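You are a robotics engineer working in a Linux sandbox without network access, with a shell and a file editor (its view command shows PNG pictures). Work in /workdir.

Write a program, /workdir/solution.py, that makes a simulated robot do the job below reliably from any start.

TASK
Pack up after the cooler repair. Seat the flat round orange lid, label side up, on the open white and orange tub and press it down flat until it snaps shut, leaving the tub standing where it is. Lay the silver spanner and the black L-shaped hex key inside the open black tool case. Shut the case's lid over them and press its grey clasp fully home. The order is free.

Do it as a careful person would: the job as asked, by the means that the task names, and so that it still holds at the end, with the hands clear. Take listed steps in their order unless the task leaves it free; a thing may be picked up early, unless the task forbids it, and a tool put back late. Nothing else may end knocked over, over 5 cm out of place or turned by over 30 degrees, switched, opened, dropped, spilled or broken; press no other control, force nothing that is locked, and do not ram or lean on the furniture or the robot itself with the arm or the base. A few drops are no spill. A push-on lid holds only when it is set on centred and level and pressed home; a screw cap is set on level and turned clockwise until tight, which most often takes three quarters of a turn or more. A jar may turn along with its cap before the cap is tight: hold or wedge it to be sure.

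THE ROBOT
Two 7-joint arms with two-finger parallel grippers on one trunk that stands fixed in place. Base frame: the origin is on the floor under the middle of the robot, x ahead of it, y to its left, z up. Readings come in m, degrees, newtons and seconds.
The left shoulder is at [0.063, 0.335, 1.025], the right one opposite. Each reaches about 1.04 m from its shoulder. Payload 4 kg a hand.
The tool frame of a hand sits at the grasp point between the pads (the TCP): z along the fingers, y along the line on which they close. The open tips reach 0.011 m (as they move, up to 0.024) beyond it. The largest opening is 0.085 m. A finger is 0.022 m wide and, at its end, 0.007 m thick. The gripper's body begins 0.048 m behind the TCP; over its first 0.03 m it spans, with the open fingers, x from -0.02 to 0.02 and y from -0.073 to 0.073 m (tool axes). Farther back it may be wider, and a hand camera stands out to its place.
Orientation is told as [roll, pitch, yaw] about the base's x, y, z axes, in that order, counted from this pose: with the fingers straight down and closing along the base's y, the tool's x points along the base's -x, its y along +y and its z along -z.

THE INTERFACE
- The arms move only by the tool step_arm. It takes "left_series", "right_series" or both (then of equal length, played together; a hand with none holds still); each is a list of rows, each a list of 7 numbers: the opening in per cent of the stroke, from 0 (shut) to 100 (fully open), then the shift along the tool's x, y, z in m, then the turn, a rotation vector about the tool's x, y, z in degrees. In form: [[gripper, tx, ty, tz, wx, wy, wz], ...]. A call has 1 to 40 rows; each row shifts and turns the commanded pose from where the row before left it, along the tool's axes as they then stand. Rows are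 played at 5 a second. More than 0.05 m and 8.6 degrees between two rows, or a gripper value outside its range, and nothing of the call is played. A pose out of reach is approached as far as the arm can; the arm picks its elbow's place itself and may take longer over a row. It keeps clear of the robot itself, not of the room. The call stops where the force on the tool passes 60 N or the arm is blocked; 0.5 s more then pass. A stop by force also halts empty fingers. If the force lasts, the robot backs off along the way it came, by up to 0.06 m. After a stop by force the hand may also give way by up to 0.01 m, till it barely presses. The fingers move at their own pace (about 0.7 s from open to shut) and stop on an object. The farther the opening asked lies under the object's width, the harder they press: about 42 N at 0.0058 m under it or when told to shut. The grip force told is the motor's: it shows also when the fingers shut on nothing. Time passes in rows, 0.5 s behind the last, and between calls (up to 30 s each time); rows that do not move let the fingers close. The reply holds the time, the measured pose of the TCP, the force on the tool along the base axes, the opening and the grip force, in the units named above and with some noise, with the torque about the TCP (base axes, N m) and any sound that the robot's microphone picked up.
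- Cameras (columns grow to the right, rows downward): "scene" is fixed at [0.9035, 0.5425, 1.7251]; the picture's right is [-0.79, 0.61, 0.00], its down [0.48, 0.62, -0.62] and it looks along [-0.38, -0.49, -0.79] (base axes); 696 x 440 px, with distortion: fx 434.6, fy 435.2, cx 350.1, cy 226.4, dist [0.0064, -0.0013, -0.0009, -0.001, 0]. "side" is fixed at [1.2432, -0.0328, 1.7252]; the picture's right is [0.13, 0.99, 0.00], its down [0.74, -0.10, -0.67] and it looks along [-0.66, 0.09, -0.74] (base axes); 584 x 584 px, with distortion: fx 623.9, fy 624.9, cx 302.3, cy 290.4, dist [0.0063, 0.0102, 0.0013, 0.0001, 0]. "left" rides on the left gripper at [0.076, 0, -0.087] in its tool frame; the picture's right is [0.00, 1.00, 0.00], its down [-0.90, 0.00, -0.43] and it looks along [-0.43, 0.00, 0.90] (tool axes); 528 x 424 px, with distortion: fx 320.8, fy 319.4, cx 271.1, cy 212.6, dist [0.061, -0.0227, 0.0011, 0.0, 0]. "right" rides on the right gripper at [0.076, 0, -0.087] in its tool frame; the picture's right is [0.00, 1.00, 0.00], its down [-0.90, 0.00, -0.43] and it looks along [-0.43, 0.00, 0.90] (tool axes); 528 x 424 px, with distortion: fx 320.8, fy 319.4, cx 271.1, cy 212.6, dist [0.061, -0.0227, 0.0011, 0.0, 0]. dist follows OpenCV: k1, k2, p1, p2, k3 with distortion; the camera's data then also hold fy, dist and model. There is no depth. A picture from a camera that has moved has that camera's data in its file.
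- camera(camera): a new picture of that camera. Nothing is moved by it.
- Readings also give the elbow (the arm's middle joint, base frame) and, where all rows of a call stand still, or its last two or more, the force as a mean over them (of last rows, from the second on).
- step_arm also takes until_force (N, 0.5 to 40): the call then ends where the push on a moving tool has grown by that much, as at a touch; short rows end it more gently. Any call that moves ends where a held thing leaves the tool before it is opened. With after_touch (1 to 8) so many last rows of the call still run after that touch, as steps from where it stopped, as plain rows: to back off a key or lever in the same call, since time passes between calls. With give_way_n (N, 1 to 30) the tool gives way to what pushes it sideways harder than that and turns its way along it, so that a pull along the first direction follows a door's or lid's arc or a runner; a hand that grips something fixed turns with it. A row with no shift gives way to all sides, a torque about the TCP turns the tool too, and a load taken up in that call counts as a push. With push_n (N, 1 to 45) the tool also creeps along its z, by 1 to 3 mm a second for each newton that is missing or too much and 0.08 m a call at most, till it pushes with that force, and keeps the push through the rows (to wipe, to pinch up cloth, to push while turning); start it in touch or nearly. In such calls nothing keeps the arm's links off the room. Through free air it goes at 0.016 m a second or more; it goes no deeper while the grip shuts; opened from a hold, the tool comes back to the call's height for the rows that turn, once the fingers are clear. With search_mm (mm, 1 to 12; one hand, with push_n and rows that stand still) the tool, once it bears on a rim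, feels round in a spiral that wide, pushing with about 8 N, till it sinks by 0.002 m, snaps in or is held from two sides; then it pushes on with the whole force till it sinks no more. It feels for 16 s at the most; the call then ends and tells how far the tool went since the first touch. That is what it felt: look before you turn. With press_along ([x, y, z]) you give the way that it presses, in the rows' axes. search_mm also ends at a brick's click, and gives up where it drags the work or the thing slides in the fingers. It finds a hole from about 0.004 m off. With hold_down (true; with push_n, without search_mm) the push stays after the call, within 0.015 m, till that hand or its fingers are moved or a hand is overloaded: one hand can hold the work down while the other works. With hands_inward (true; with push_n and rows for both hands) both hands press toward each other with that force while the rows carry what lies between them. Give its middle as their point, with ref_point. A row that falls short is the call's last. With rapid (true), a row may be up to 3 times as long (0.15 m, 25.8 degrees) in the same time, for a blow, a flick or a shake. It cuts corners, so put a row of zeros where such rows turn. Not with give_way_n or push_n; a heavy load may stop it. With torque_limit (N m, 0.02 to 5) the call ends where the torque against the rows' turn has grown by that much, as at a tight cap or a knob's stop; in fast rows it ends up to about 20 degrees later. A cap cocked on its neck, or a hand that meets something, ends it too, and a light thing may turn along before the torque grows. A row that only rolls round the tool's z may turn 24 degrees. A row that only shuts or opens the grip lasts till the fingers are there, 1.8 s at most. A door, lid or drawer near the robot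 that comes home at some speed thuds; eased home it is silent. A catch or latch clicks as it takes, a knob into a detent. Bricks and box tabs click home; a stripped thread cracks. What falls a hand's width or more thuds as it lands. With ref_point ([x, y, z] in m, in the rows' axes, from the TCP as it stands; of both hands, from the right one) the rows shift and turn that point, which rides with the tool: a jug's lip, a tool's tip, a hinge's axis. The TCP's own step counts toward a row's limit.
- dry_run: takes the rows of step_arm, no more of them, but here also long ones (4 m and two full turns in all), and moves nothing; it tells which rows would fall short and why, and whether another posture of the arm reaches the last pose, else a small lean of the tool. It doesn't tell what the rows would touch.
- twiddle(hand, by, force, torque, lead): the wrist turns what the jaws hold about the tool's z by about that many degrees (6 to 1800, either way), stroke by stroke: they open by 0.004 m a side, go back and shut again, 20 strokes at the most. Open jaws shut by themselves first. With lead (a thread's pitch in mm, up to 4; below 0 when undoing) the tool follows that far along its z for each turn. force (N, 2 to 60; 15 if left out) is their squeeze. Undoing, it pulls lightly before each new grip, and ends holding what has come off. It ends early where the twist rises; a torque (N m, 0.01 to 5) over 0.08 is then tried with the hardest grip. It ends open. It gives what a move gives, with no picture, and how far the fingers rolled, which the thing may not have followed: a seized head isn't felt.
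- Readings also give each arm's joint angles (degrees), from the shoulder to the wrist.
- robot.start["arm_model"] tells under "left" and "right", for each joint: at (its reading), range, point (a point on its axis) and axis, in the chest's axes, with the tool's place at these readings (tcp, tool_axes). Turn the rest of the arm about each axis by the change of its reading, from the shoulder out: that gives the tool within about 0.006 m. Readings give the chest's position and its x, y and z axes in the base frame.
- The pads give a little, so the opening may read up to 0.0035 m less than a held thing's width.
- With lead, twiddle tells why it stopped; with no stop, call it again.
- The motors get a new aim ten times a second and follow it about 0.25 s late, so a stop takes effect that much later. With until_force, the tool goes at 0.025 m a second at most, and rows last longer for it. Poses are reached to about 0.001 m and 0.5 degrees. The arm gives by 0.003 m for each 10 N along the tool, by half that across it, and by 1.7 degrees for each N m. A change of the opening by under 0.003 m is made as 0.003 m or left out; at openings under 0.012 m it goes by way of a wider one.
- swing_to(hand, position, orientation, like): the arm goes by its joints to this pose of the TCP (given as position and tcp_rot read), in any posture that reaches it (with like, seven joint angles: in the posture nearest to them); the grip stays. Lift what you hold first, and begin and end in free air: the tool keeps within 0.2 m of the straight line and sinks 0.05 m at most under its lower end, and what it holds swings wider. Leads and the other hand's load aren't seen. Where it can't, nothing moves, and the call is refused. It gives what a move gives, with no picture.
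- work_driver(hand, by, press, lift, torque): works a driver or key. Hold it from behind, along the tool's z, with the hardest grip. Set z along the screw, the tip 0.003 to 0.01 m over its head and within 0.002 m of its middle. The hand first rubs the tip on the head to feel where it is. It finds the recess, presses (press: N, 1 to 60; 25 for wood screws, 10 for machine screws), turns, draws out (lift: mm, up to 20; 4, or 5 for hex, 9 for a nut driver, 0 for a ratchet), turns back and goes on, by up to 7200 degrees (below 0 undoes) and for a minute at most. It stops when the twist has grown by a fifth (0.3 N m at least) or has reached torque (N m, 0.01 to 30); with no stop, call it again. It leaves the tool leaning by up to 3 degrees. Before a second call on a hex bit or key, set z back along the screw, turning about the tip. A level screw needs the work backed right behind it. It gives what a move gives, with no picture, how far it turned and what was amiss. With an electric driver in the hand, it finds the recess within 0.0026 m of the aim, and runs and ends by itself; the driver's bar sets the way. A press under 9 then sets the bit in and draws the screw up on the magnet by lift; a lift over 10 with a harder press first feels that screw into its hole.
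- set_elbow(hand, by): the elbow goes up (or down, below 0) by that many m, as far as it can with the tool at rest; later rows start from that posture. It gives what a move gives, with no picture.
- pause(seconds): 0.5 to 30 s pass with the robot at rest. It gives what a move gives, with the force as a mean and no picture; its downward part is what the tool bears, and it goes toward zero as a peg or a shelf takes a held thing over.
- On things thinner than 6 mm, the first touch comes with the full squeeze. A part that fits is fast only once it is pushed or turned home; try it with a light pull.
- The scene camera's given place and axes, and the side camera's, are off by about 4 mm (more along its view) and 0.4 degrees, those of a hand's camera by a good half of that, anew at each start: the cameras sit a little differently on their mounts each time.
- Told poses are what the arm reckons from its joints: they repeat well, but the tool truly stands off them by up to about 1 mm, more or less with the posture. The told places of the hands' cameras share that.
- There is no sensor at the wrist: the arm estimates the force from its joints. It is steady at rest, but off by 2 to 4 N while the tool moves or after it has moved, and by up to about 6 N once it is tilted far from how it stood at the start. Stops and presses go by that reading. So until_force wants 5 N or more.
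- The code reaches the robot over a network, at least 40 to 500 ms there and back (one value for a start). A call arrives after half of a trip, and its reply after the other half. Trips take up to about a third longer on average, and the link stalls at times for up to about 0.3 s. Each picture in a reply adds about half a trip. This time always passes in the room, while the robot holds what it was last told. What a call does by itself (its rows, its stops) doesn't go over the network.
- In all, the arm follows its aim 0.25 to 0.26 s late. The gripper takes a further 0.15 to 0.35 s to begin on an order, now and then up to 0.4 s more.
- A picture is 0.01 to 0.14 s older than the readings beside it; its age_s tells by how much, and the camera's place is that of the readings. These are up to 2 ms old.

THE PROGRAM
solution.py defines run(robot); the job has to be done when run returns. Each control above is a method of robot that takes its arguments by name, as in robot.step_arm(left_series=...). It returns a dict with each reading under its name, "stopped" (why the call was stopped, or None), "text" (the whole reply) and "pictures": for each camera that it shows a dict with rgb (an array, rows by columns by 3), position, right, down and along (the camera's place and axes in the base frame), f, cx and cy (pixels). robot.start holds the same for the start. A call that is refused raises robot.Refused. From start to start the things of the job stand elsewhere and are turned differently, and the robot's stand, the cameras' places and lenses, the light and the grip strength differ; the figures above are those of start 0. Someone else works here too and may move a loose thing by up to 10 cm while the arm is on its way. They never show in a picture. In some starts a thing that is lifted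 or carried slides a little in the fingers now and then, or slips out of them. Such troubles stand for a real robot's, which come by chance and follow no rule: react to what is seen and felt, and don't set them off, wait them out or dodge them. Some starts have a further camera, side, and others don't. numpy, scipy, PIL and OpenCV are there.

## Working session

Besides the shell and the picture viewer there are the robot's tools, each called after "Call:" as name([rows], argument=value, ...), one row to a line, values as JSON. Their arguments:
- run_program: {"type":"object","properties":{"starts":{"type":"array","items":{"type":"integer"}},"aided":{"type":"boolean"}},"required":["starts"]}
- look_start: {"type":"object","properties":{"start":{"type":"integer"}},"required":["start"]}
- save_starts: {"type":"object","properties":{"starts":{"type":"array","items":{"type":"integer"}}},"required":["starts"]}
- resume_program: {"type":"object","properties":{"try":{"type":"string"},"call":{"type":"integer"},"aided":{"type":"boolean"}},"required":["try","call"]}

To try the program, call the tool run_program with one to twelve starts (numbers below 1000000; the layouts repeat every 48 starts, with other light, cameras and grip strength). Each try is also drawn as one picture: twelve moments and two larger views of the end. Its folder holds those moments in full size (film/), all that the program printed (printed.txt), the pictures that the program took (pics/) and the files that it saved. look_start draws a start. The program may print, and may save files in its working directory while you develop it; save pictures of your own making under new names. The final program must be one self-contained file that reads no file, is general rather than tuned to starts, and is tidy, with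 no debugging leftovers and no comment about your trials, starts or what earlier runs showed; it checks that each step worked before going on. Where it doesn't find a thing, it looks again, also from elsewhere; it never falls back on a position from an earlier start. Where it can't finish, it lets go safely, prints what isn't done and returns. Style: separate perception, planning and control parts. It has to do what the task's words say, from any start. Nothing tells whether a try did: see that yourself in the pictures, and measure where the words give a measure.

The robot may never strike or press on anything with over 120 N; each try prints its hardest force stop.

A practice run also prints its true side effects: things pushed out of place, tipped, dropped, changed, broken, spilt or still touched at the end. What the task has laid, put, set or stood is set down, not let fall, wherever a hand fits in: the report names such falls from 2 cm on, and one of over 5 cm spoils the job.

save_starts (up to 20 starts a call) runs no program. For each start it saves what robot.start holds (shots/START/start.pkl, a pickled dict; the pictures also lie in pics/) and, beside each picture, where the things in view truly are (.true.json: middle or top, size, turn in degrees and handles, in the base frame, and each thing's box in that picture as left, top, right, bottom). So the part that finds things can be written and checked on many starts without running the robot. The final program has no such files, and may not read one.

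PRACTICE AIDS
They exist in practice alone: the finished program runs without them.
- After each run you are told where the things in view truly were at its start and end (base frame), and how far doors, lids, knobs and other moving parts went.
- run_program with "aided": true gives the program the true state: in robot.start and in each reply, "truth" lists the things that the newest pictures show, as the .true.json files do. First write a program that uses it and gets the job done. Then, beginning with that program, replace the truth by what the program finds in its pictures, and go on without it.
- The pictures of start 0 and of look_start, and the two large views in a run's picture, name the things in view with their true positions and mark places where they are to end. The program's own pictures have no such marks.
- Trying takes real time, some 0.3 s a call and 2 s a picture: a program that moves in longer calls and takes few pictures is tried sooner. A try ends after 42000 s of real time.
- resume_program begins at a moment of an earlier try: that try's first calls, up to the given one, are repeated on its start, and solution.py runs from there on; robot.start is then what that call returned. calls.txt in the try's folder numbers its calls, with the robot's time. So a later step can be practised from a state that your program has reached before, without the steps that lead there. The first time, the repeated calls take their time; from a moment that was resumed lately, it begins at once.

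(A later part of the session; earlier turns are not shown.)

Call:
run_program(starts=[68,69,70,71,72,73,74,75,76,77,78,79])

```text
start 68: the program ran to its end; ended at 369 s after 219 calls; force stops 0; side effects: none; picture: runs/055_start68/film.png
truly, at the start (base frame, m): hand cleaner tub middle [0.553, 0.412, 0.925], turned -2.0 degrees; spanner middle [0.65, -0.335, 0.883], turned -107.0 degrees; tool case top [0.562, -0.04, 0.884], turned -20.0 degrees; hex key middle [0.568, -0.586, 0.882], turned 150.0 degrees; tool case lid middle [0.44, 0.003, 1.006], turned to 105.0 degrees (shut 0.0, open 105.0); tool case clasp middle [0.673, -0.08, 0.889], turned to 75.0 degrees (shut 0.0, open 75.0); lid middle [0.52, 0.22, 0.885], turned -90.0 degrees; tool case middle [0.559, -0.058, 0.893], turned -20.0 degrees
truly, at the end (base frame, m): hand cleaner tub middle [0.553, 0.412, 0.925], turned -2.0 degrees; spanner middle [0.608, -0.058, 0.887], turned -106.0 degrees; tool case top [0.564, -0.041, 0.884], turned -20.0 degrees; hex key middle [0.524, -0.082, 0.886], turned 76.0 degrees; tool case lid middle [0.565, -0.041, 0.91], turned to -0.0 degrees (shut 0.0, open 105.0); tool case clasp middle [0.668, -0.078, 0.905], turned to 0.0 degrees (shut 0.0, open 75.0); lid middle [0.553, 0.412, 0.968], turned -81.0 degrees
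truly, parts that move: tool case lid turns from 0 (shut) to 105 (open) degrees: 105 at the start, -0 to 105 on the way, -0 at the end; tool case clasp turns from 0 (shut) to 75 (open) degrees: 75 at the start, -0 to 75 on the way, 0 at the end; cooler latch turns from 0 (shut) to 90 (open) degrees: -0 at the start, -0 to -0 on the way, -0 at the end; plain end carrying handle turns from 0 (shut) to 168 (open) degrees: -0 at the start, -0 to -0 on the way, -0 at the end; cooler lid turns from 0 (shut) to 100 (open) degrees: -0 at the start, -0 to -0 on the way, -0 at the end
done

start 69: the program ran to its end; ended at 554 s after 326 calls; force stops 0; side effects: none; picture: runs/055_start69/film.png
truly, at the start (base frame, m): hand cleaner tub middle [0.654, 0.454, 0.925], turned 34.0 degrees; spanner middle [0.777, -0.394, 0.883], turned -97.0 degrees; tool case top [0.612, -0.136, 0.884], turned -178.0 degrees; hex key middle [0.548, -0.546, 0.882], turned -158.0 degrees; tool case lid middle [0.718, -0.132, 1.01], turned to 92.1 degrees (shut 0.0, open 105.0); tool case clasp middle [0.494, -0.141, 0.889], turned to 75.0 degrees (shut 0.0, open 75.0); lid middle [0.57, 0.22, 0.885], turned -90.0 degrees; tool case middle [0.608, -0.118, 0.893], turned -178.0 degrees
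truly, at the end (base frame, m): hand cleaner tub middle [0.655, 0.454, 0.925], turned 34.0 degrees; spanner middle [0.605, -0.154, 0.887], turned -112.0 degrees; tool case top [0.618, -0.137, 0.884], turned -178.0 degrees; hex key middle [0.665, -0.165, 0.886], turned -115.0 degrees; tool case lid middle [0.617, -0.137, 0.91], turned to -0.0 degrees (shut 0.0, open 105.0); tool case clasp middle [0.508, -0.142, 0.905], turned to 0.0 degrees (shut 0.0, open 75.0); lid middle [0.655, 0.454, 0.968], turned -78.0 degrees
truly, parts that move: tool case lid turns from 0 (shut) to 105 (open) degrees: 92.1 at the start, -0 to 105 on the way, -0 at the end; tool case clasp turns from 0 (shut) to 75 (open) degrees: 75 at the start, -0 to 75 on the way, 0 at the end; cooler latch turns from 0 (shut) to 90 (open) degrees: -0 at the start, -0 to -0 on the way, -0 at the end; cooler lid turns from 0 (shut) to 100 (open) degrees: -0 at the start, -0 to -0 on the way, -0 at the end; plain end carrying handle turns from 0 (shut) to 168 (open) degrees: -0 at the start, -0 to -0 on the way, -0 at the end
setback: the hex key is not seen
setback: the hex key is not in the fingers
setback: the hex key is not seen
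done

start 70: the program ran to its end; ended at 417 s after 223 calls; force stops 0; side effects: none; picture: runs/055_start70/film.png
truly, at the start (base frame, m): hand cleaner tub middle [0.654, 0.367, 0.925], turned 105.0 degrees; spanner middle [0.645, -0.507, 0.883], turned -168.0 degrees; tool case top [0.657, -0.082, 0.884], turned 70.0 degrees; hex key middle [0.661, -0.281, 0.882], turned -155.0 degrees; tool case lid middle [0.621, -0.182, 1.01], turned to 92.1 degrees (shut 0.0, open 105.0); tool case clasp middle [0.696, 0.029, 0.889], turned to 75.0 degrees (shut 0.0, open 75.0); lid middle [0.52, 0.22, 0.885], turned -90.0 degrees
truly, at the end (base frame, m): hand cleaner tub middle [0.654, 0.367, 0.925], turned 106.0 degrees; spanner middle [0.645, -0.075, 0.887], turned -166.0 degrees; tool case top [0.657, -0.089, 0.884], turned 72.0 degrees; hex key middle [0.708, -0.155, 0.886], turned 173.0 degrees; tool case lid middle [0.657, -0.088, 0.91], turned to -0.0 degrees (shut 0.0, open 105.0); tool case clasp middle [0.69, 0.016, 0.905], turned to 0.0 degrees (shut 0.0, open 75.0); lid middle [0.654, 0.367, 0.968], turned -91.0 degrees
truly, parts that move: tool case lid turns from 0 (shut) to 105 (open) degrees: 92.1 at the start, -0 to 105 on the way, -0 at the end; tool case clasp turns from 0 (shut) to 75 (open) degrees: 75 at the start, -0 to 75 on the way, 0 at the end; cooler latch turns from 0 (shut) to 90 (open) degrees: -0 at the start, -0 to -0 on the way, -0 at the end; cooler lid turns from 0 (shut) to 100 (open) degrees: -0 at the start, -0 to -0 on the way, -0 at the end; plain end carrying handle turns from 0 (shut) to 168 (open) degrees: -0 at the start, -0 to -0 on the way, -0 at the end
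setback: the right hand was stopped: stopped in row 7 (right hand): the held thing left the tool; the commanded pose is now the measured one
done

start 71: the program ran to its end; ended at 480 s after 262 calls; force stops 0; side effects: none; picture: runs/055_start71/film.png
truly, at the start (base frame, m): hand cleaner tub middle [0.54, 0.471, 0.925], turned 138.0 degrees; spanner middle [0.567, -0.427, 0.883], turned 47.0 degrees; tool case top [0.668, 0.059, 0.884], turned -123.0 degrees; hex key middle [0.704, -0.299, 0.882], turned -23.0 degrees; tool case lid middle [0.726, 0.148, 1.01], turned to 92.1 degrees (shut 0.0, open 105.0); tool case clasp middle [0.603, -0.039, 0.889], turned to 75.0 degrees (shut 0.0, open 75.0); lid middle [0.47, 0.32, 0.885], turned -90.0 degrees
truly, at the end (base frame, m): hand cleaner tub middle [0.54, 0.471, 0.925], turned 138.0 degrees; tool case top [0.674, 0.059, 0.884], turned -123.0 degrees; tool case lid middle [0.674, 0.058, 0.91], turned to -0.0 degrees (shut 0.0, open 105.0); tool case clasp middle [0.614, -0.033, 0.905], turned to 0.0 degrees (shut 0.0, open 75.0); lid middle [0.54, 0.471, 0.968], turned -81.0 degrees
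truly, parts that move: tool case lid turns from 0 (shut) to 105 (open) degrees: 92.1 at the start, -0 to 92.2 on the way, -0 at the end; tool case clasp turns from 0 (shut) to 75 (open) degrees: 75 at the start, -0 to 75 on the way, 0 at the end; cooler latch turns from 0 (shut) to 90 (open) degrees: -0 at the start, -0 to -0 on the way, -0 at the end; cooler lid turns from 0 (shut) to 100 (open) degrees: -0 at the start, -0 to -0 on the way, -0 at the end; plain end carrying handle turns from 0 (shut) to 168 (open) degrees: -0 at the start, -0 to -0 on the way, -0 at the end
setback: the spanner is not where it was
setback: the right hand was stopped: stopped in row 6 (right hand): the held thing left the tool; the commanded pose is now the measured one
setback: the right hand was stopped: stopped in row 7 (right hand): the held thing left the tool; the commanded pose is now the measured one
done

start 72: the program ran to its end; ended at 457 s after 240 calls; force stops 0; side effects: none; picture: runs/055_start72/film.png
truly, at the start (base frame, m): hand cleaner tub middle [0.672, 0.416, 0.925], turned 157.0 degrees; spanner middle [0.801, -0.303, 0.883], turned 90.0 degrees; tool case top [0.631, -0.038, 0.884], turned 153.0 degrees; hex key middle [0.569, -0.33, 0.882], turned 142.0 degrees; tool case lid middle [0.725, -0.087, 1.01], turned to 92.1 degrees (shut 0.0, open 105.0); tool case clasp middle [0.527, 0.016, 0.889], turned to 75.0 degrees (shut 0.0, open 75.0); tool case middle [0.636, -0.021, 0.893], turned 153.0 degrees
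truly, at the end (base frame, m): hand cleaner tub middle [0.672, 0.416, 0.925], turned 157.0 degrees; spanner middle [0.616, -0.042, 0.887], turned 92.0 degrees; tool case top [0.636, -0.037, 0.884], turned 152.0 degrees; hex key middle [0.665, -0.006, 0.886], turned -89.0 degrees; tool case lid middle [0.636, -0.037, 0.91], turned to -0.0 degrees (shut 0.0, open 105.0); tool case clasp middle [0.539, 0.014, 0.905], turned to 0.0 degrees (shut 0.0, open 75.0); lid middle [0.672, 0.416, 0.968], turned -91.0 degrees
truly, parts that move: tool case lid turns from 0 (shut) to 105 (open) degrees: 92.1 at the start, -0 to 105 on the way, -0 at the end; tool case clasp turns from 0 (shut) to 75 (open) degrees: 75 at the start, -0 to 75 on the way, 0 at the end; cooler latch turns from 0 (shut) to 90 (open) degrees: -0 at the start, -0 to -0 on the way, -0 at the end; plain end carrying handle turns from 0 (shut) to 168 (open) degrees: -0 at the start, -0 to -0 on the way, -0 at the end; cooler lid turns from 0 (shut) to 100 (open) degrees: -0 at the start, -0 to -0 on the way, -0 at the end
setback: the hex key is not in the fingers
done

start 73: the program ran to its end; ended at 443 s after 288 calls; force stops 0; side effects: none; picture: runs/055_start73/film.png
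truly, at the start (base frame, m): hand cleaner tub middle [0.603, 0.463, 0.925], turned 72.0 degrees; spanner middle [0.656, -0.245, 0.883], turned -58.0 degrees; tool case top [0.77, 0.08, 0.884], turned 73.0 degrees; hex key middle [0.658, -0.399, 0.882], turned 166.0 degrees; tool case lid middle [0.739, -0.022, 1.01], turned to 92.1 degrees (shut 0.0, open 105.0); tool case clasp middle [0.804, 0.192, 0.889], turned to 75.0 degrees (shut 0.0, open 75.0)
truly, at the end (base frame, m): hand cleaner tub middle [0.604, 0.464, 0.925], turned 72.0 degrees; spanner middle [0.765, 0.098, 0.887], turned -38.0 degrees; tool case top [0.77, 0.076, 0.884], turned 72.0 degrees; hex key middle [0.71, 0.05, 0.886], turned 165.0 degrees; tool case lid middle [0.77, 0.076, 0.91], turned to -0.0 degrees (shut 0.0, open 105.0); tool case clasp middle [0.804, 0.181, 0.905], turned to 0.0 degrees (shut 0.0, open 75.0); lid middle [0.604, 0.464, 0.968], turned -79.0 degrees
truly, parts that move: tool case lid turns from 0 (shut) to 105 (open) degrees: 92.1 at the start, -0 to 101.5 on the way, -0 at the end; tool case clasp turns from 0 (shut) to 75 (open) degrees: 75 at the start, -0 to 75 on the way, 0 at the end; cooler latch turns from 0 (shut) to 90 (open) degrees: -0 at the start, -0 to -0 on the way, -0 at the end; plain end carrying handle turns from 0 (shut) to 168 (open) degrees: -0 at the start, -0 to -0 on the way, 0 at the end; cooler lid turns from 0 (shut) to 100 (open) degrees: -0 at the start, -0 to -0 on the way, -0 at the end
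setback: the right hand was stopped: stopped in row 8 (right hand): the held thing left the tool; the commanded pose is now the measured one
setback: the spanner is not in the fingers
done

start 74: the program ran to its end; ended at 416 s after 243 calls; force stops 0; side effects: none; picture: runs/055_start74/film.png
truly, at the start (base frame, m): hand cleaner tub middle [0.879, 0.077, 0.925], turned -20.0 degrees; spanner middle [0.709, -0.494, 0.883], turned -89.0 degrees; tool case top [0.648, -0.11, 0.884], turned -89.0 degrees; hex key middle [0.586, -0.574, 0.882], turned -69.0 degrees; tool case lid middle [0.646, -0.004, 1.01], turned to 92.1 degrees (shut 0.0, open 105.0); tool case clasp middle [0.651, -0.228, 0.889], turned to 75.0 degrees (shut 0.0, open 75.0)
truly, at the end (base frame, m): hand cleaner tub middle [0.88, 0.077, 0.925], turned -20.0 degrees; spanner middle [0.669, -0.122, 0.887], turned -29.0 degrees; tool case top [0.655, -0.112, 0.884], turned -88.0 degrees; hex key middle [0.603, -0.126, 0.886], turned -54.0 degrees; tool case lid middle [0.655, -0.112, 0.91], turned to -0.0 degrees (shut 0.0, open 105.0); tool case clasp middle [0.658, -0.222, 0.905], turned to 0.0 degrees (shut 0.0, open 75.0)
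truly, parts that move: tool case lid turns from 0 (shut) to 105 (open) degrees: 92.1 at the start, -0 to 105 on the way, -0 at the end; tool case clasp turns from 0 (shut) to 75 (open) degrees: 75 at the start, -0 to 75 on the way, 0 at the end; cooler latch turns from 0 (shut) to 90 (open) degrees: -0 at the start, -0 to -0 on the way, -0 at the end; cooler lid turns from 0 (shut) to 100 (open) degrees: -0 at the start, -0 to -0 on the way, -0 at the end; plain end carrying handle turns from 0 (shut) to 168 (open) degrees: -0 at the start, -0 to -0 on the way, -0 at the end
setback: the right hand was stopped: stopped in row 6 (right hand): the held thing left the tool; the commanded pose is now the measured one
done

start 75: the program ran to its end; ended at 439 s after 248 calls; force stops 0; side effects: none; picture: runs/055_start75/film.png
truly, at the start (base frame, m): hand cleaner tub middle [0.752, 0.16, 0.925], turned 12.0 degrees; spanner middle [0.672, -0.455, 0.883], turned -135.0 degrees; tool case top [0.522, 0.037, 0.884], turned -87.0 degrees; hex key middle [0.529, -0.427, 0.882], turned 134.0 degrees; tool case lid middle [0.516, 0.143, 1.01], turned to 92.1 degrees (shut 0.0, open 105.0); tool case clasp middle [0.529, -0.081, 0.889], turned to 75.0 degrees (shut 0.0, open 75.0); tool case middle [0.504, 0.033, 0.893], turned -87.0 degrees
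truly, at the end (base frame, m): hand cleaner tub middle [0.751, 0.161, 0.925], turned 12.0 degrees; spanner middle [0.551, 0.038, 0.887], turned -127.0 degrees; tool case top [0.526, 0.038, 0.884], turned -86.0 degrees; hex key middle [0.464, 0.036, 0.886], turned 61.0 degrees; tool case lid middle [0.526, 0.037, 0.91], turned to -0.0 degrees (shut 0.0, open 105.0); tool case clasp middle [0.534, -0.072, 0.905], turned to 0.0 degrees (shut 0.0, open 75.0)
truly, parts that move: tool case lid turns from 0 (shut) to 105 (open) degrees: 92.1 at the start, -0 to 92.2 on the way, -0 at the end; tool case clasp turns from 0 (shut) to 75 (open) degrees: 75 at the start, -0 to 75 on the way, 0 at the end; cooler latch turns from 0 (shut) to 90 (open) degrees: -0 at the start, -0 to -0 on the way, -0 at the end; cooler lid turns from 0 (shut) to 100 (open) degrees: -0 at the start, -0 to -0 on the way, -0 at the end; plain end carrying handle turns from 0 (shut) to 168 (open) degrees: -0 at the start, -0 to -0 on the way, -0 at the end
setback: the right hand was stopped: stopped in row 7 (right hand): the held thing left the tool; the commanded pose is now the measured one
setback: the spanner is not in the fingers
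done

start 76: the program ran to its end; ended at 352 s after 203 calls; force stops 0; side effects: none; picture: runs/055_start76/film.png
truly, at the start (base frame, m): hand cleaner tub middle [0.796, 0.093, 0.925], turned 20.0 degrees; spanner middle [0.793, -0.439, 0.883], turned -34.0 degrees; tool case top [0.542, -0.103, 0.884], turned 6.0 degrees; hex key middle [0.514, -0.475, 0.882], turned 35.0 degrees; tool case lid middle [0.436, -0.115, 1.01], turned to 92.1 degrees (shut 0.0, open 105.0); tool case clasp middle [0.659, -0.09, 0.889], turned to 75.0 degrees (shut 0.0, open 75.0); tool case middle [0.547, -0.121, 0.893], turned 6.0 degrees
truly, at the end (base frame, m): hand cleaner tub middle [0.797, 0.093, 0.925], turned 20.0 degrees; spanner middle [0.577, -0.114, 0.887], turned -64.0 degrees; tool case top [0.545, -0.104, 0.884], turned 7.0 degrees; hex key middle [0.525, -0.15, 0.886], turned 110.0 degrees; tool case lid middle [0.545, -0.104, 0.91], turned to -0.0 degrees (shut 0.0, open 105.0); tool case clasp middle [0.654, -0.091, 0.905], turned to 0.0 degrees (shut 0.0, open 75.0)
truly, parts that move: tool case lid turns from 0 (shut) to 105 (open) degrees: 92.1 at the start, -0 to 105 on the way, -0 at the end; tool case clasp turns from 0 (shut) to 75 (open) degrees: 75 at the start, -0 to 75 on the way, 0 at the end; cooler latch turns from 0 (shut) to 90 (open) degrees: -0 at the start, -0 to -0 on the way, -0 at the end; cooler lid turns from 0 (shut) to 100 (open) degrees: -0 at the start, -0 to -0 on the way, -0 at the end; plain end carrying handle turns from 0 (shut) to 168 (open) degrees: -0 at the start, -0 to -0 on the way, -0 at the end
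done

start 77: the program ran to its end; ended at 639 s after 335 calls; force stops 0; side effects: none; picture: runs/055_start77/film.png
truly, at the start (base frame, m): hand cleaner tub middle [0.513, 0.427, 0.925], turned -102.0 degrees; spanner middle [0.589, -0.489, 0.883], turned 116.0 degrees; tool case top [0.517, 0.074, 0.884], turned -51.0 degrees; hex key middle [0.424, -0.154, 0.882], turned 13.0 degrees; tool case lid middle [0.45, 0.157, 1.01], turned to 92.1 degrees (shut 0.0, open 105.0); tool case clasp middle [0.591, -0.018, 0.889], turned to 75.0 degrees (shut 0.0, open 75.0); lid middle [0.37, 0.32, 0.885], turned -90.0 degrees; tool case middle [0.505, 0.06, 0.893], turned -51.0 degrees
truly, at the end (base frame, m): hand cleaner tub middle [0.514, 0.427, 0.925], turned -102.0 degrees; spanner middle [0.504, 0.058, 0.887], turned 74.0 degrees; tool case top [0.516, 0.068, 0.884], turned -52.0 degrees; hex key middle [0.555, 0.071, 0.886], turned 57.0 degrees; tool case lid middle [0.517, 0.067, 0.91], turned to -0.0 degrees (shut 0.0, open 105.0); tool case clasp middle [0.585, -0.019, 0.905], turned to 0.0 degrees (shut 0.0, open 75.0); lid middle [0.514, 0.427, 0.968], turned -67.0 degrees
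truly, parts that move: tool case lid turns from 0 (shut) to 105 (open) degrees: 92.1 at the start, -0 to 105 on the way, -0 at the end; tool case clasp turns from 0 (shut) to 75 (open) degrees: 75 at the start, -0 to 75 on the way, 0 at the end; cooler latch turns from 0 (shut) to 90 (open) degrees: -0 at the start, -0 to -0 on the way, -0 at the end; cooler lid turns from 0 (shut) to 100 (open) degrees: -0 at the start, -0 to -0 on the way, -0 at the end; drain end carrying handle turns from 0 (shut) to 168 (open) degrees: -0 at the start, -0 to -0 on the way, -0 at the end; plain end carrying handle turns from 0 (shut) to 168 (open) degrees: -0 at the start, -0 to -0 on the way, -0 at the end
setback: the bench is not seen
setback: the spanner is not in the fingers
setback: the hex key is not seen
done

start 78: the program ran to its end; ended at 473 s after 286 calls; force stops 0; side effects: none; picture: runs/055_start78/film.png
truly, at the start (base frame, m): hand cleaner tub middle [0.69, 0.326, 0.925], turned 33.0 degrees; spanner middle [0.579, -0.331, 0.883], turned -28.0 degrees; tool case top [0.641, -0.015, 0.884], turned -4.0 degrees; hex key middle [0.74, -0.345, 0.882], turned 141.0 degrees; tool case lid middle [0.535, -0.008, 1.01], turned to 92.1 degrees (shut 0.0, open 105.0); tool case clasp middle [0.758, -0.024, 0.889], turned to 75.0 degrees (shut 0.0, open 75.0); tool case middle [0.643, -0.033, 0.893], turned -4.0 degrees
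truly, at the end (base frame, m): hand cleaner tub middle [0.69, 0.326, 0.925], turned 33.0 degrees; spanner middle [0.64, -0.078, 0.887], turned -27.0 degrees; tool case top [0.642, -0.015, 0.884], turned -4.0 degrees; hex key middle [0.688, 0.011, 0.886], turned -111.0 degrees; tool case lid middle [0.643, -0.015, 0.91], turned to -0.0 degrees (shut 0.0, open 105.0); tool case clasp middle [0.752, -0.022, 0.905], turned to 0.0 degrees (shut 0.0, open 75.0)
truly, parts that move: tool case lid turns from 0 (shut) to 105 (open) degrees: 92.1 at the start, -0 to 104.6 on the way, -0 at the end; tool case clasp turns from 0 (shut) to 75 (open) degrees: 75 at the start, -0 to 75 on the way, 0 at the end; cooler latch turns from 0 (shut) to 90 (open) degrees: -0 at the start, -0 to -0 on the way, -0 at the end; cooler lid turns from 0 (shut) to 100 (open) degrees: -0 at the start, -0 to -0 on the way, -0 at the end; plain end carrying handle turns from 0 (shut) to 168 (open) degrees: -0 at the start, -0 to -0 on the way, -0 at the end
setback: the fingers met something over the spanner
setback: no way to look at the case
done

start 79: the program ran to its end; ended at 356 s after 228 calls; force stops 0; side effects: none; picture: runs/055_start79/film.png
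truly, at the start (base frame, m): hand cleaner tub middle [0.661, 0.399, 0.925], turned -168.0 degrees; spanner middle [0.751, -0.298, 0.883], turned 61.0 degrees; tool case top [0.56, -0.043, 0.884], turned -87.0 degrees; hex key middle [0.652, -0.54, 0.882], turned -89.0 degrees; tool case lid middle [0.553, 0.086, 1.006], turned to 105.0 degrees (shut 0.0, open 105.0); tool case clasp middle [0.567, -0.16, 0.889], turned to 75.0 degrees (shut 0.0, open 75.0); lid middle [0.52, 0.27, 0.885], turned -90.0 degrees; tool case middle [0.542, -0.047, 0.893], turned -87.0 degrees
truly, at the end (base frame, m): hand cleaner tub middle [0.662, 0.399, 0.925], turned -168.0 degrees; tool case top [0.564, -0.041, 0.884], turned -86.0 degrees; tool case lid middle [0.564, -0.041, 0.91], turned to -0.0 degrees (shut 0.0, open 105.0); tool case clasp middle [0.572, -0.15, 0.905], turned to 0.0 degrees (shut 0.0, open 75.0); lid middle [0.662, 0.399, 0.968], turned -89.0 degrees
truly, parts that move: tool case lid turns from 0 (shut) to 105 (open) degrees: 105 at the start, -0 to 105 on the way, -0 at the end; tool case clasp turns from 0 (shut) to 75 (open) degrees: 75 at the start, -0 to 75 on the way, 0 at the end; cooler latch turns from 0 (shut) to 90 (open) degrees: -0 at the start, -0 to -0 on the way, -0 at the end; cooler lid turns from 0 (shut) to 100 (open) degrees: -0 at the start, -0 to -0 on the way, -0 at the end; plain end carrying handle turns from 0 (shut) to 168 (open) degrees: -0 at the start, -0 to -0 on the way, -0 at the end
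setback: the right hand was stopped: stopped in row 9 (right hand): the held thing left the tool; the commanded pose is now the measured one
done
```

View /workdir/runs/055_start71/film.png

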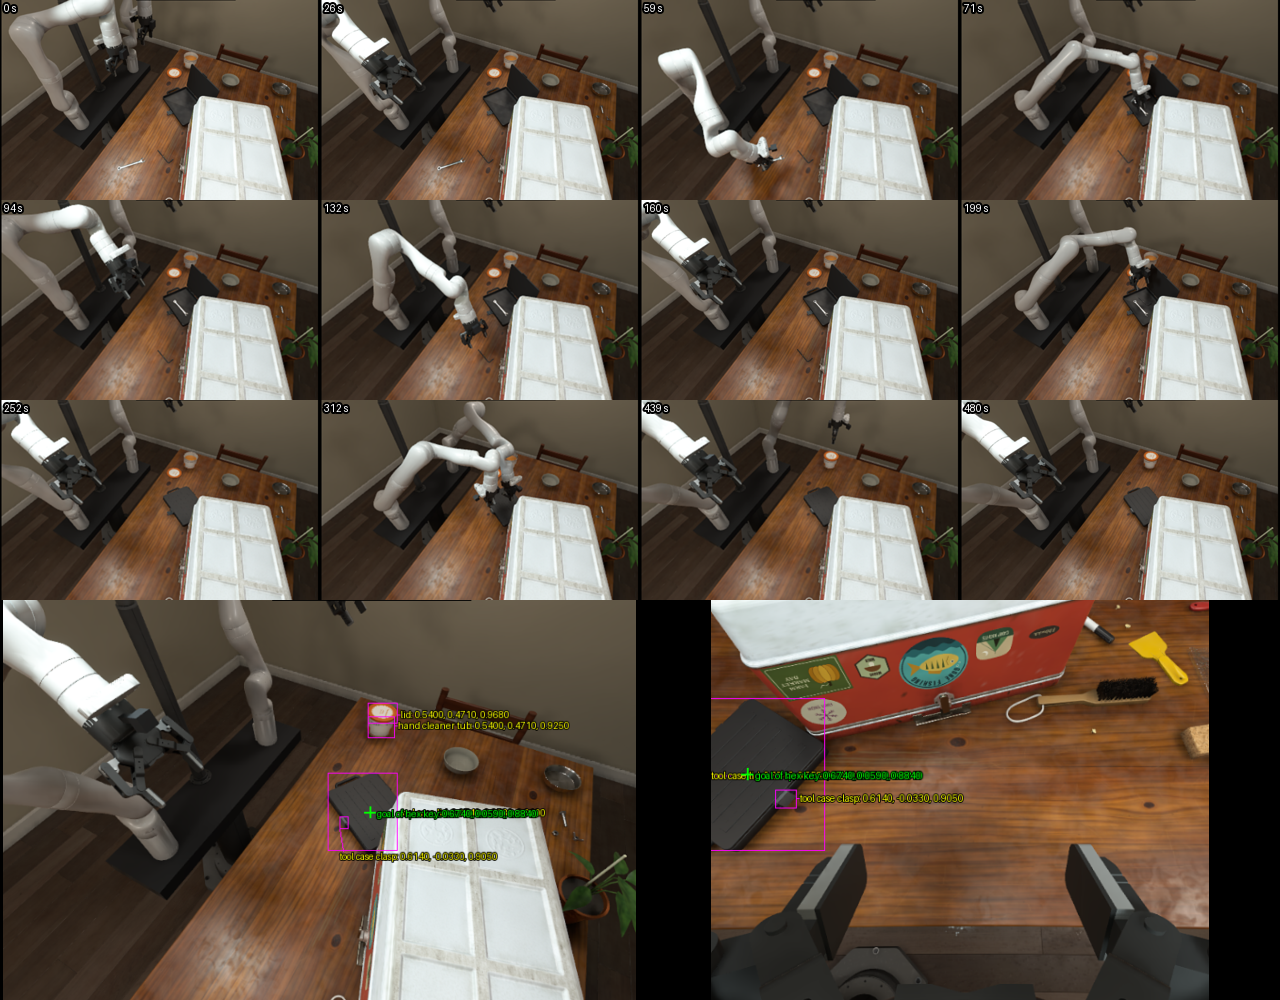

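View /workdir/runs/055_start78/film.png

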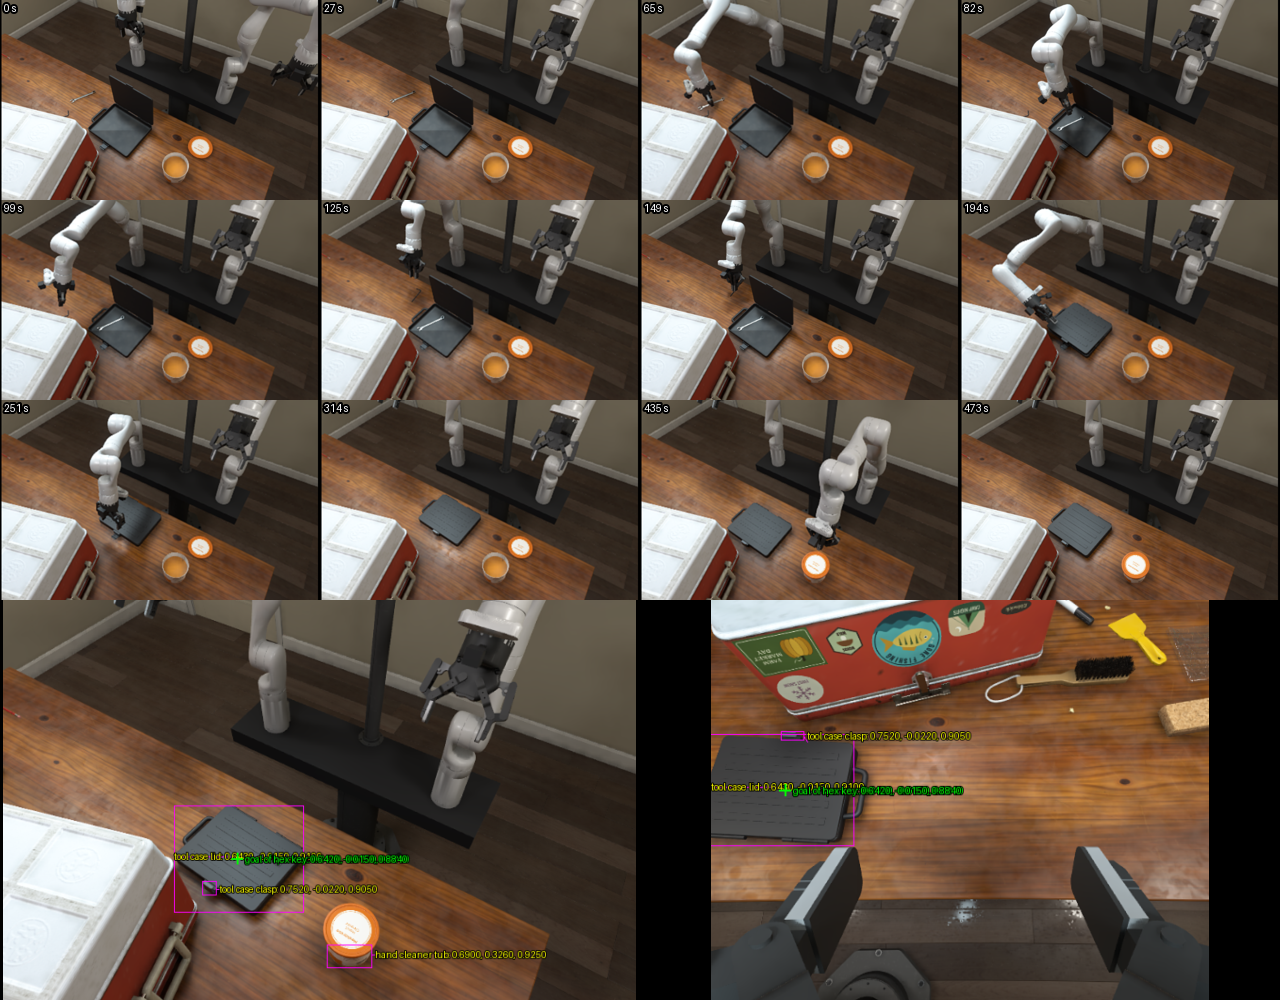

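```bash
cd /workdir && ls runs/055_start78 runs/055_start78/film | head -40; cat dev/t_end.py; sed -n 1,110p runs/055_start78/calls.txt | cut -c1-170
```

```text
runs/055_start78:
calls.txt
film
film.png
pics
printed.txt
solution.py

runs/055_start78/film:
00_0s.png
01_27s.png
02_65s.png
03_82s.png
04_99s.png
05_125s.png
06_149s.png
07_194s.png
08_251s.png
09_314s.png
10_435s.png
11_473s.png
exec(open('/workdir/dev/lib.py').read())
for d in sorted(glob.glob(f'/workdir/runs/{sys.argv[1]}_start*'),key=lambda d:int(d.split('start')[1])):
    L=open(d+'/trace.txt').read(); last=lambda n:(re.findall(r'\| +'+n+r' (\[\[.*?\] .*?\])',L) or ['?'])[-1]
    num=lambda s:np.array(re.findall(r'-?[\d.]+',s),float)
    lid,tub=num(last('lid')),num(last('eaner tub')); 
    print(d[14:],'lid',(lid[:2]-tub[:2]).round(3),lid[2],lid[4],'| z,tilt',[num(last(n))[[2,4]].tolist() for n in('spanner','hex key')],'| draws',L.count('draw_along<seat_lid'),'snap',"'heard: snap" in L or 'snap' in L,'click' in L)
1 6.9 s swing_to
2 14.6 s swing_to
3 14.7 s camera
4 14.9 s camera
5 15.2 s dry_run
6 15.3 s dry_run
7 18.8 s step_arm
8 18.9 s camera
9 19.1 s dry_run
10 19.2 s dry_run
11 22.9 s step_arm
12 26.6 s camera
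13 26.8 s camera
14 29.7 s dry_run
15 29.8 s dry_run
16 33.3 s step_arm
17 33.4 s camera
18 36.1 s step_arm
19 37.9 s step_arm
20 40.2 s step_arm
21 41.8 s step_arm
22 43.2 s step_arm
23 43.3 s dry_run
24 43.4 s dry_run
25 45.2 s step_arm
26 48.8 s step_arm
27 49.5 s step_arm
28 49.6 s camera
29 49.9 s camera
30 51.9 s camera
31 52.1 s camera
32 55.0 s dry_run
33 55.0 s dry_run
34 58.1 s step_arm
35 58.2 s camera
36 60.9 s step_arm
37 62.7 s step_arm
38 64.7 s step_arm
39 65.7 s step_arm
40 67.3 s step_arm
41 69.3 s step_arm
42 69.4 s camera
43 69.6 s camera
44 70.5 s dry_run
45 72.9 s step_arm
46 73.0 s camera
47 73.2 s camera
48 74.3 s step_arm
49 76.3 s step_arm
50 77.7 s step_arm
51 79.9 s step_arm
52 81.7 s step_arm
53 81.8 s camera
54 82.0 s camera
55 82.2 s camera
56 86.7 s swing_to
57 86.8 s camera
58 87.0 s camera
59 88.7 s camera
60 88.9 s camera
61 93.7 s dry_run
62 93.8 s dry_run
63 97.1 s step_arm
64 97.2 s camera
65 99.1 s step_arm
66 101.0 s step_arm
67 103.0 s step_arm
68 104.0 s step_arm
69 106.0 s step_arm
70 108.0 s step_arm
71 108.1 s camera
72 108.3 s camera
73 109.1 s dry_run
74 112.7 s step_arm
75 112.8 s camera
76 113.0 s camera
77 113.2 s camera
78 113.4 s camera
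79 114.2 s dry_run
80 117.6 s step_arm
81 117.7 s camera
82 117.9 s camera
83 119.0 s step_arm
84 121.0 s step_arm
85 122.4 s step_arm
86 124.6 s step_arm
87 124.7 s dry_run
88 124.8 s dry_run
89 126.8 s step_arm
90 129.4 s step_arm
91 129.5 s camera
92 129.7 s camera
93 131.5 s camera
94 131.7 s camera
95 134.8 s dry_run
96 134.9 s dry_run
97 137.7 s step_arm
98 137.8 s camera
99 139.9 s step_arm
100 141.7 s step_arm
101 143.7 s step_arm
102 144.7 s step_arm
103 146.5 s step_arm
104 148.7 s step_arm
105 148.8 s camera
106 149.0 s camera
107 149.7 s dry_run
108 153.2 s step_arm
109 153.3 s camera
110 153.5 s camera
```

```bash
cd /workdir && ls runs/055_start78/pics | head -70 | tr '\n' ' '; echo; ls runs/055_start77/pics | head -30 | tr '\n' ' '; echo; cat mont.py; grep -n "def has_left" -A32 src/p2_perception.py; grep -n "def find_bench(" -A48 src/p2_perception.py
```

```text
000_left.json 000_left.png 000_right.json 000_right.png 000_scene.json 000_scene.png 000_side.json 000_side.png 005_left.json 005_left.png 006_right.json 006_right.png 010_left.json 010_left.png 015_scene.json 015_scene.png 016_side.json 016_side.png 021_right.json 021_right.png 034_left.json 034_left.png 035_right.json 035_right.png 036_scene.json 036_scene.png 037_side.json 037_side.png 042_right.json 042_right.png 050_scene.json 050_scene.png 051_side.json 051_side.png 054_scene.json 054_scene.png 055_side.json 055_side.png 062_scene.json 062_scene.png 063_side.json 063_side.png 064_right.json 064_right.png 066_left.json 066_left.png 067_right.json 067_right.png 069_scene.json 069_scene.png 070_side.json 070_side.png 075_right.json 075_right.png 084_scene.json 084_scene.png 085_side.json 085_side.png 088_scene.json 088_scene.png 089_side.json 089_side.png 090_scene.json 090_scene.png 091_side.json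 091_side.png 094_scene.json 094_scene.png 095_side.json 095_side.png 
000_left.json 000_left.png 000_right.json 000_right.png 000_scene.json 000_scene.png 000_side.json 000_side.png 008_left.json 008_left.png 009_right.json 009_right.png 014_left.json 014_left.png 018_left.json 018_left.png 020_right.json 020_right.png 024_left.json 024_left.png 029_left.json 029_left.png 034_left.json 034_left.png 038_left.json 038_left.png 047_right.json 047_right.png 052_right.json 052_right.png 
import cv2,numpy as np,sys
def mont(files,out,cols=3,scale=1.0):
    ims=[cv2.imread(f) for f in files]
    h=max(i.shape[0] for i in ims); w=max(i.shape[1] for i in ims)
    rows=(len(ims)+cols-1)//cols
    M=np.zeros((rows*h,cols*w,3),np.uint8)
    for k,(i,f) in enumerate(zip(ims,files)):
        cv2.putText(i,f[-32:],(3,14),0,0.5,(0,255,0),1)
        M[k//cols*h:k//cols*h+i.shape[0],k%cols*w:k%cols*w+i.shape[1]]=i
    if scale!=1: M=cv2.resize(M,None,fx=scale,fy=scale,interpolation=cv2.INTER_AREA if scale<1 else cv2.INTER_CUBIC)
    cv2.imwrite(out,M)
if __name__=='__main__':
    mont(sys.argv[4:],sys.argv[1],int(sys.argv[2]),float(sys.argv[3]))
442:def has_left(before, after, case):
443-    """Whether, of two pictures from one place, the later one shows wood where the open case stood."""
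444-    lid = after.silhouette([case.lid()]) & after.silhouette([case.lid(Case.STAYS_OPEN[1])])     # it may fall back
445-    black = (after.silhouette([case.tray()]) | lid) & (before.thinned(before.tint) < 0.5)
446-    change = after.thinned(after.tint - before.tint)[black]
447-    return np.sum(change > 0.45) > 10 + 0.03 * len(change)
448-
449-
450-def find_clutter(views, bench, known):
451-    """Other grey things that stand on the bench, as low cylinders."""
452-    step, height = 0.005, 0.03
453-    grid = work_area(height, step)
454-    warmth = np.array([view.sample(view.without(view.warm, known, 0.015), grid) for view in views])
455-    grey = (np.nan_to_num(warmth).max(0) < 0.42) & np.isfinite(warmth).any(0) & bench.holds(grid - (0.03, -0.03, 0))
456-    labels, count = ndimage.label(ndimage.binary_opening(grey, np.ones((9, 9))))
457-    blocks = []
458-    for index in range(1, count + 1):
459-        (x, y), radius = cv2.minEnclosingCircle(grid[labels == index][:, :2].astype(np.float32))
460-        blocks.append(upright_cylinder(on_bench(x, y), radius + step, 0.05))
461-    return blocks
462-
463-
464-# ---------------------------------------------------------------- tools
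465-
466-def tool_probes(kind):
467-    """Triples of points (on the tool, and off it on two sides) in its own axes, with their weights."""
468-    triples, weights = [], []
469-    for a, b, width in kind.bars:
470-        a, b = np.array([*a, 0]), np.array([*b, 0])
471-        across = (width / 2 + 0.0045) * np.cross(UP, unit(b - a))
472-        if kind is SPANNER:
473-            a, b = 0.72 * a, 0.72 * b
474-        spots = np.linspace(a, b, int(np.linalg.norm(b - a) / 0.007) + 2)
187:def find_bench(views):
188-    x, yaw, quality = find_border(views, on_bench(0, 0), heading(0), (-0.6, 0.6),
189-                                  np.arange(0.15, 0.7, 0.004), range(-6, 7, 2))
190-    if quality < 0.25:
191-        return None
192-    front = Placed(x, 0, yaw)
193-    end, _, quality = find_border(views, front.origin, -front.axes[:, 1], (0.02, 0.5),
194-                                  np.arange(-0.9, -0.3, 0.004), [0])
195-    return Bench(*front.at(0, -end if quality > 0.25 else 0.9, 0)[:2], yaw)
196-
197-
198-def find_bench_edge(view, bench, near):
199-    """The bench, with its front edge measured anew beside a place."""
200-    inward = bench.axes[:, 0]
201-    foot = on_bench(*(near - bench.depth(near) * inward)[:2])
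202-    offset, _, quality = find_border([view], foot, inward, (-0.15, 0.15), np.arange(-0.016, 0.017, 0.001), [0])
203-    return Bench(*bench.at(offset, 0, 0)[:2], bench.yaw) if quality > 0.2 else bench
204-
205-
206-def fit_silhouette(views, evidence, shape, starts, steps):
207-    """The parameters for which shape's blocks cover the most evidence in all views."""
208-    def score(x):
209-        blocks = shape(x)
210-        return sum(weights[view.silhouette(blocks)].sum() for view, weights in zip(views, evidence))
211-
212-    likely = sorted(starts, key=score, reverse=True)[:6]
213-    return max((climb(score, x, steps) for x in likely), key=lambda fit: fit[1])[0]
214-
215-
216-def find_cooler(views, bench):
217-    evidence, red_points = [], []
218-    for view in views:
219-        coloured = np.clip(2 * view.thinned(view.warm) - 0.6, 0, 1)
220-        weights = np.nan_to_num(coloured * np.clip(view.thinned(view.crimson) / 0.12, -1, 1))
221-        weights *= bench.holds(view.ground())
222-        evidence.append(weights)
223-        red_points.append(view.ground(0.05)[weights > 0.6])
224-    red_points = np.vstack(red_points)
225-    if len(red_points) < 100:
226-        return None
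227-    x, y, _ = np.median(red_points, axis=0)
228-    starts = itertools.product(x + np.arange(-0.06, 0.25, 0.06), y + np.arange(-0.24, 0.25, 0.06),
229-                               range(-90, 90, 15))
230-    return Cooler(*fit_silhouette(views, evidence, lambda p: [Cooler(*p).red_part()], starts, (0.03, 0.03, 6)))
231-
232-
233-# ---------------------------------------------------------------- tool case
234-
235-def case_evidence(view, bench):
```

```bash
cd /workdir && cat dev/lib.py | head -80; cat dev/trace.py
```

```text
import glob,json,pickle,time,sys,os,warnings
def source(parts='p0 p1 p2 p3'):
    return ''.join(open(glob.glob(f'/workdir/src/{p}_*.py')[0]).read() for p in parts.split())
exec(source())
def picture(f):
    d=json.load(open(f.replace('.png','.json'))); d['rgb']=cv2.imread(f)[...,::-1].copy(); return d
def hand_view(f,opening=0.085):
    d=picture(f); A=np.column_stack([d['right'],d['down'],d['along']]); C=np.array([[0,1,0],[-0.903,0,-0.43],[-0.43,0,0.903]]).T
    R=A@C.T; p=np.array(d['position'])-R@[0.076,0,-0.087]
    v=View(d,carried(hand_balls(opening),[Pose(p,R)])[0]); v.rgb=d['rgb']; return v
def draw(v,blocks=(),pts=(),s=1):
    im=cv2.resize(v.rgb[...,::-1].copy(),None,fx=s,fy=s); m=np.isnan(v.warm); m=cv2.resize(m.astype(np.uint8),None,fx=s,fy=s)>0; im[m]=im[m]//2+(60,0,0)
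    for b in blocks:
        uv=(v.pixels(b.corners())+0.5)*s-0.5; cv2.polylines(im,[cv2.convexHull(np.round(np.clip(uv,-3000,3000)*8).astype(np.int32))],True,(0,255,0),1,cv2.LINE_AA,3)
    for P in pts:
        for u in (v.pixels(np.atleast_2d(P))+0.5)*s-0.5: cv2.circle(im,tuple(np.round(np.clip(u,-3000,3000)*8).astype(int).tolist()),8,(255,255,0),-1,cv2.LINE_AA,3)
    return im
def true_case(T):
    L=T['tool case lid']; f=np.cross([0,0,1],L['axis']); yaw=yaw_of(f)
    if 'tool case clasp' in T: yaw=yaw_of(np.array(T['tool case clasp']['pivot'])-L['pivot'])
    c=np.array(L['pivot'])+0.101*heading(yaw); return Case(c[0],c[1],yaw,L['now'])
def wrap(a,m=360): return (a+m/2)%m-m/2
sys.path.insert(0,'/workdir/dev')
from lay import layout
def true_scene(n):
    T=layout(n); st=pickle.load(open(f'/workdir/shots/{n}/start.pkl','rb')); sc=Scene()
    V=[View(st['pictures'][c],np.zeros((0,4))) for c in st['pictures'] if c not in HANDS]
    if 'lid' in T: lid=np.array(T['lid']['centre'])
    else: lid=max((on_bench(x,y,LID_HEIGHT) for x in np.arange(0.37,0.58,0.05) for y in(0.22,0.27,0.32)),key=lambda c:max(climb(lambda p:label_agreement(v,c+[*p,0]),(0,0),(0.004,0.004),1)[1] for v in V))
    lid[2]=BENCH+LID_HEIGHT; sc.lid=lid; sc.bench=Bench(lid[0]-0.09,lid[1]+0.33,0); sc.cooler=Cooler(*(sc.bench.origin[:2]+[0.606,-0.935]),16)
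    sc.case=true_case(T); sc.tub=on_bench(*T['hand cleaner tub']['centre'][:2],TUB_HEIGHT); sc.clutter=[upright_cylinder(on_bench(lid[0]+0.41,lid[1]+0.09),0.07,0.05)]
    for k in(SPANNER,HEX_KEY):
        t=T[k.name]; c=np.array(t['centre'])+(yawed(t['yaw'])@[0.007,-0.0155,0] if k is HEX_KEY else 0); sc.tools[k]=Tool(k,c[0],c[1],t['yaw'])
    return st,sc
def tool_sighting(view,kind,scene,around,level): return ToolSearch(view,kind,scene,level).sighting(around)


# ---- development tracing
import json as _json, pickle as _pickle, time as _time, traceback as _tb, sys as _sys
_log=open('trace.txt','w'); _views=[]; _T={}; _n=[0]
def _where():
    return '<'.join([f.name for f in _tb.extract_stack()[:-2] if f.name not in('play','follow','run','<module>','attempt','_run','_run_code','_run_module_as_main')][::-1][:3])
def _brief(reply):
    o=''
    for t in reply.get('truth',[]):
        k=t['name']+(' body' if t['name']=='tool case' and 'top' not in t else ''); v=[t.get(x) for x in('centre','yaw','tilt','now') if x in t]
        if k not in _T or str(_T[k][0])!=str(v): o+=f' | {k[-9:]} {v}'.replace(', ',' ')
        _T[k]=(v,t)
    return o
_note=Body.note
def _traced_note(self,reply):
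    old=self.readings; _note(self,reply); _n[0]+=1
    h=max(HANDS,key=lambda h:np.abs(np.subtract(reply[h+'_joint angles'],old[h+'_joint angles'])).sum()+1000*abs(reply[h+'_grip_width']-old[h+'_grip_width']))
    print(_n[0],f"{reply['clock']:.0f}",_where(),h[0],reply[h+'_position'],'F',reply[h+'_wrist_force'],'w',reply[h+'_grip_width'],(reply['stopped'] or '')[:70],re.findall(r'heard: .*',reply['text']) or '',_brief(reply),file=_log,flush=True)
Body.note=_traced_note
_vinit=View.__init__
def _traced_view(station,camera):
    self=station.body; real=self.robot; got=[]
    class Spy:
        Refused=real.Refused
        def camera(s,**k): got.append(real.camera(**k)); return got[0]
    def init(v,picture,*a): _vinit(v,picture,*a); got[1:]=a[:1]
    self.robot=Spy(); View.__init__=init
    try: v=_view(station,camera)
    finally: self.robot=real; View.__init__=_vinit
    _n[0]+=1; print(_n[0],"VIEW",len(_views),camera,_where()[:30],_brief(got[0]),file=_log,flush=True)
    _views.append(dict(call=_n[0],camera=camera,where=_where(),balls=got[1],eye=v.eye,truth={k:x[1] for k,x in _T.items()},seen=[t['name'] for t in got[0].get('truth',[])])); _pickle.dump(_views,open('views.pkl','wb'))
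    return v
_view=Station.view; Station.view=_traced_view
def _show(x):
    if isinstance(x,Placed): return f"{x.origin[:2].round(4)} {wrapped(x.yaw):.1f} {getattr(x,'opening','')}{'?' if getattr(x,'opening_in_doubt',0) else ''}{getattr(x,'level','')}"
    if isinstance(x,Mount): return f'{(x.shift*1000).round(1)} {x.quality:.2f}'
    if isinstance(x,Option): return f"{x.hand} {x.cost:.2f} "+str({k:np.round(v,2).tolist() for k,v in vars(x).items() if k in('leans','lean','side','back','off_middle')})
    return str(np.round(x,4)) if isinstance(x,np.ndarray) else str(x)[:80]
def _spy(name):
    f=globals()[name]
    def g(*a,**k):
        t=_time.process_time(); r=f(*a,**k); print('     ',name,_show(r),f'{_time.process_time()-t:.1f}s',file=_log,flush=True); return r
    globals()[name]=g
for _f in [n for n in list(globals()) if n.startswith(('find_','plan_')) and n not in('find_border','find_circle','find_mount','find_lying_lid')]: _spy(_f)
def _plain(x):
    if isinstance(x,(Placed,Block,Scene)): return ('obj',type(x).__name__,_plain(vars(x)))
    if isinstance(x,ToolKind): return ('kind',x.name)
    if isinstance(x,dict): return ('dict',[(_plain(k),_plain(v)) for k,v in x.items()])
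    if isinstance(x,list): return [_plain(v) for v in x]
    return x
_withdraw=Station.withdraw; _dumps=[]
def _traced_withdraw(self):
    print('      SETBACK',len(_dumps),_sys.exc_info()[1],file=_log,flush=True)
    _dumps.append((_plain(self.scene),{h:self.body.posture(h) for h in HANDS})); _pickle.dump(_dumps,open('scenes.pkl','wb')); _withdraw(self)
Station.withdraw=_traced_withdraw
_hl=has_left
def has_left(before,after,case):
    r=_hl(before,after,case)
    if r: print('      has_left',file=_log,flush=True)
    return r
```

```bash
cd /workdir && P=runs/055_start78/pics; python3 mont.py tmp/m1.png 3 0.75 $P/084_scene.png $P/088_scene.png $P/021_right.png $P/085_side.png $P/089_side.png $P/042_right.png; P=runs/055_start77/pics; python3 mont.py tmp/m2.png 3 0.8 $P/008_left.png $P/009_right.png $P/014_left.png $P/018_left.png $P/020_right.png $P/000_scene.png; sed -n 150,186p src/p2_perception.py
```

```text
    view = View(picture)
    light = np.log(view.bright + 0.1)
    points = np.vstack([np.linspace(a, b, count) for a, b, _, count in FINGER_EDGES])
    outward = np.vstack([[out] * count for _, _, out, count in FINGER_EDGES])
    points, outward = (np.vstack([x, x * (1, -1, 1)]) @ CAMERA_AXES for x in (points - CAMERA_PLACE, outward))
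    mount = Mount(np.zeros(3), 0.0)
    for gap in (0.003, 0.0015, 0.0007):
        def score(shift):
            probes = np.stack([points - gap * outward, points + gap * outward]) - shift
            finger, behind = view.sample(light, view.eye + probes @ view.axes.T)
            return agreement(behind - finger, 0.7).mean()

        mount = Mount(*climb(score, mount.shift, [gap] * 3, 2))
    return mount


# ---------------------------------------------------------------- bench and cooler

def find_border(views, origin, inward, span, offsets, tilts):
    """The straight border of the wood: its offset from origin along inward, its tilt, its quality."""
    along = np.arange(*span, 0.01)[:, None]

    def score(offset, tilt):
        normal = yawed(tilt) @ inward
        line = origin + offset * inward + along * np.cross(UP, normal)
        total = 0.0
        for view in views:
            gap = 2 * view.pixel_size(origin + offset * inward) * normal
            wood, floor, far = view.sample(view.warm, np.stack([line + gap, line - gap, line - 8 * gap]))
            total += np.sum(agreement(wood - np.fmax(floor, far), 0.3))
        return total / len(along)

    start = max(itertools.product(offsets, tilts), key=lambda x: score(*x))
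    (offset, tilt), quality = climb(lambda x: score(*x), start, (0.002, 0.5))
    return offset, tilt, quality
```

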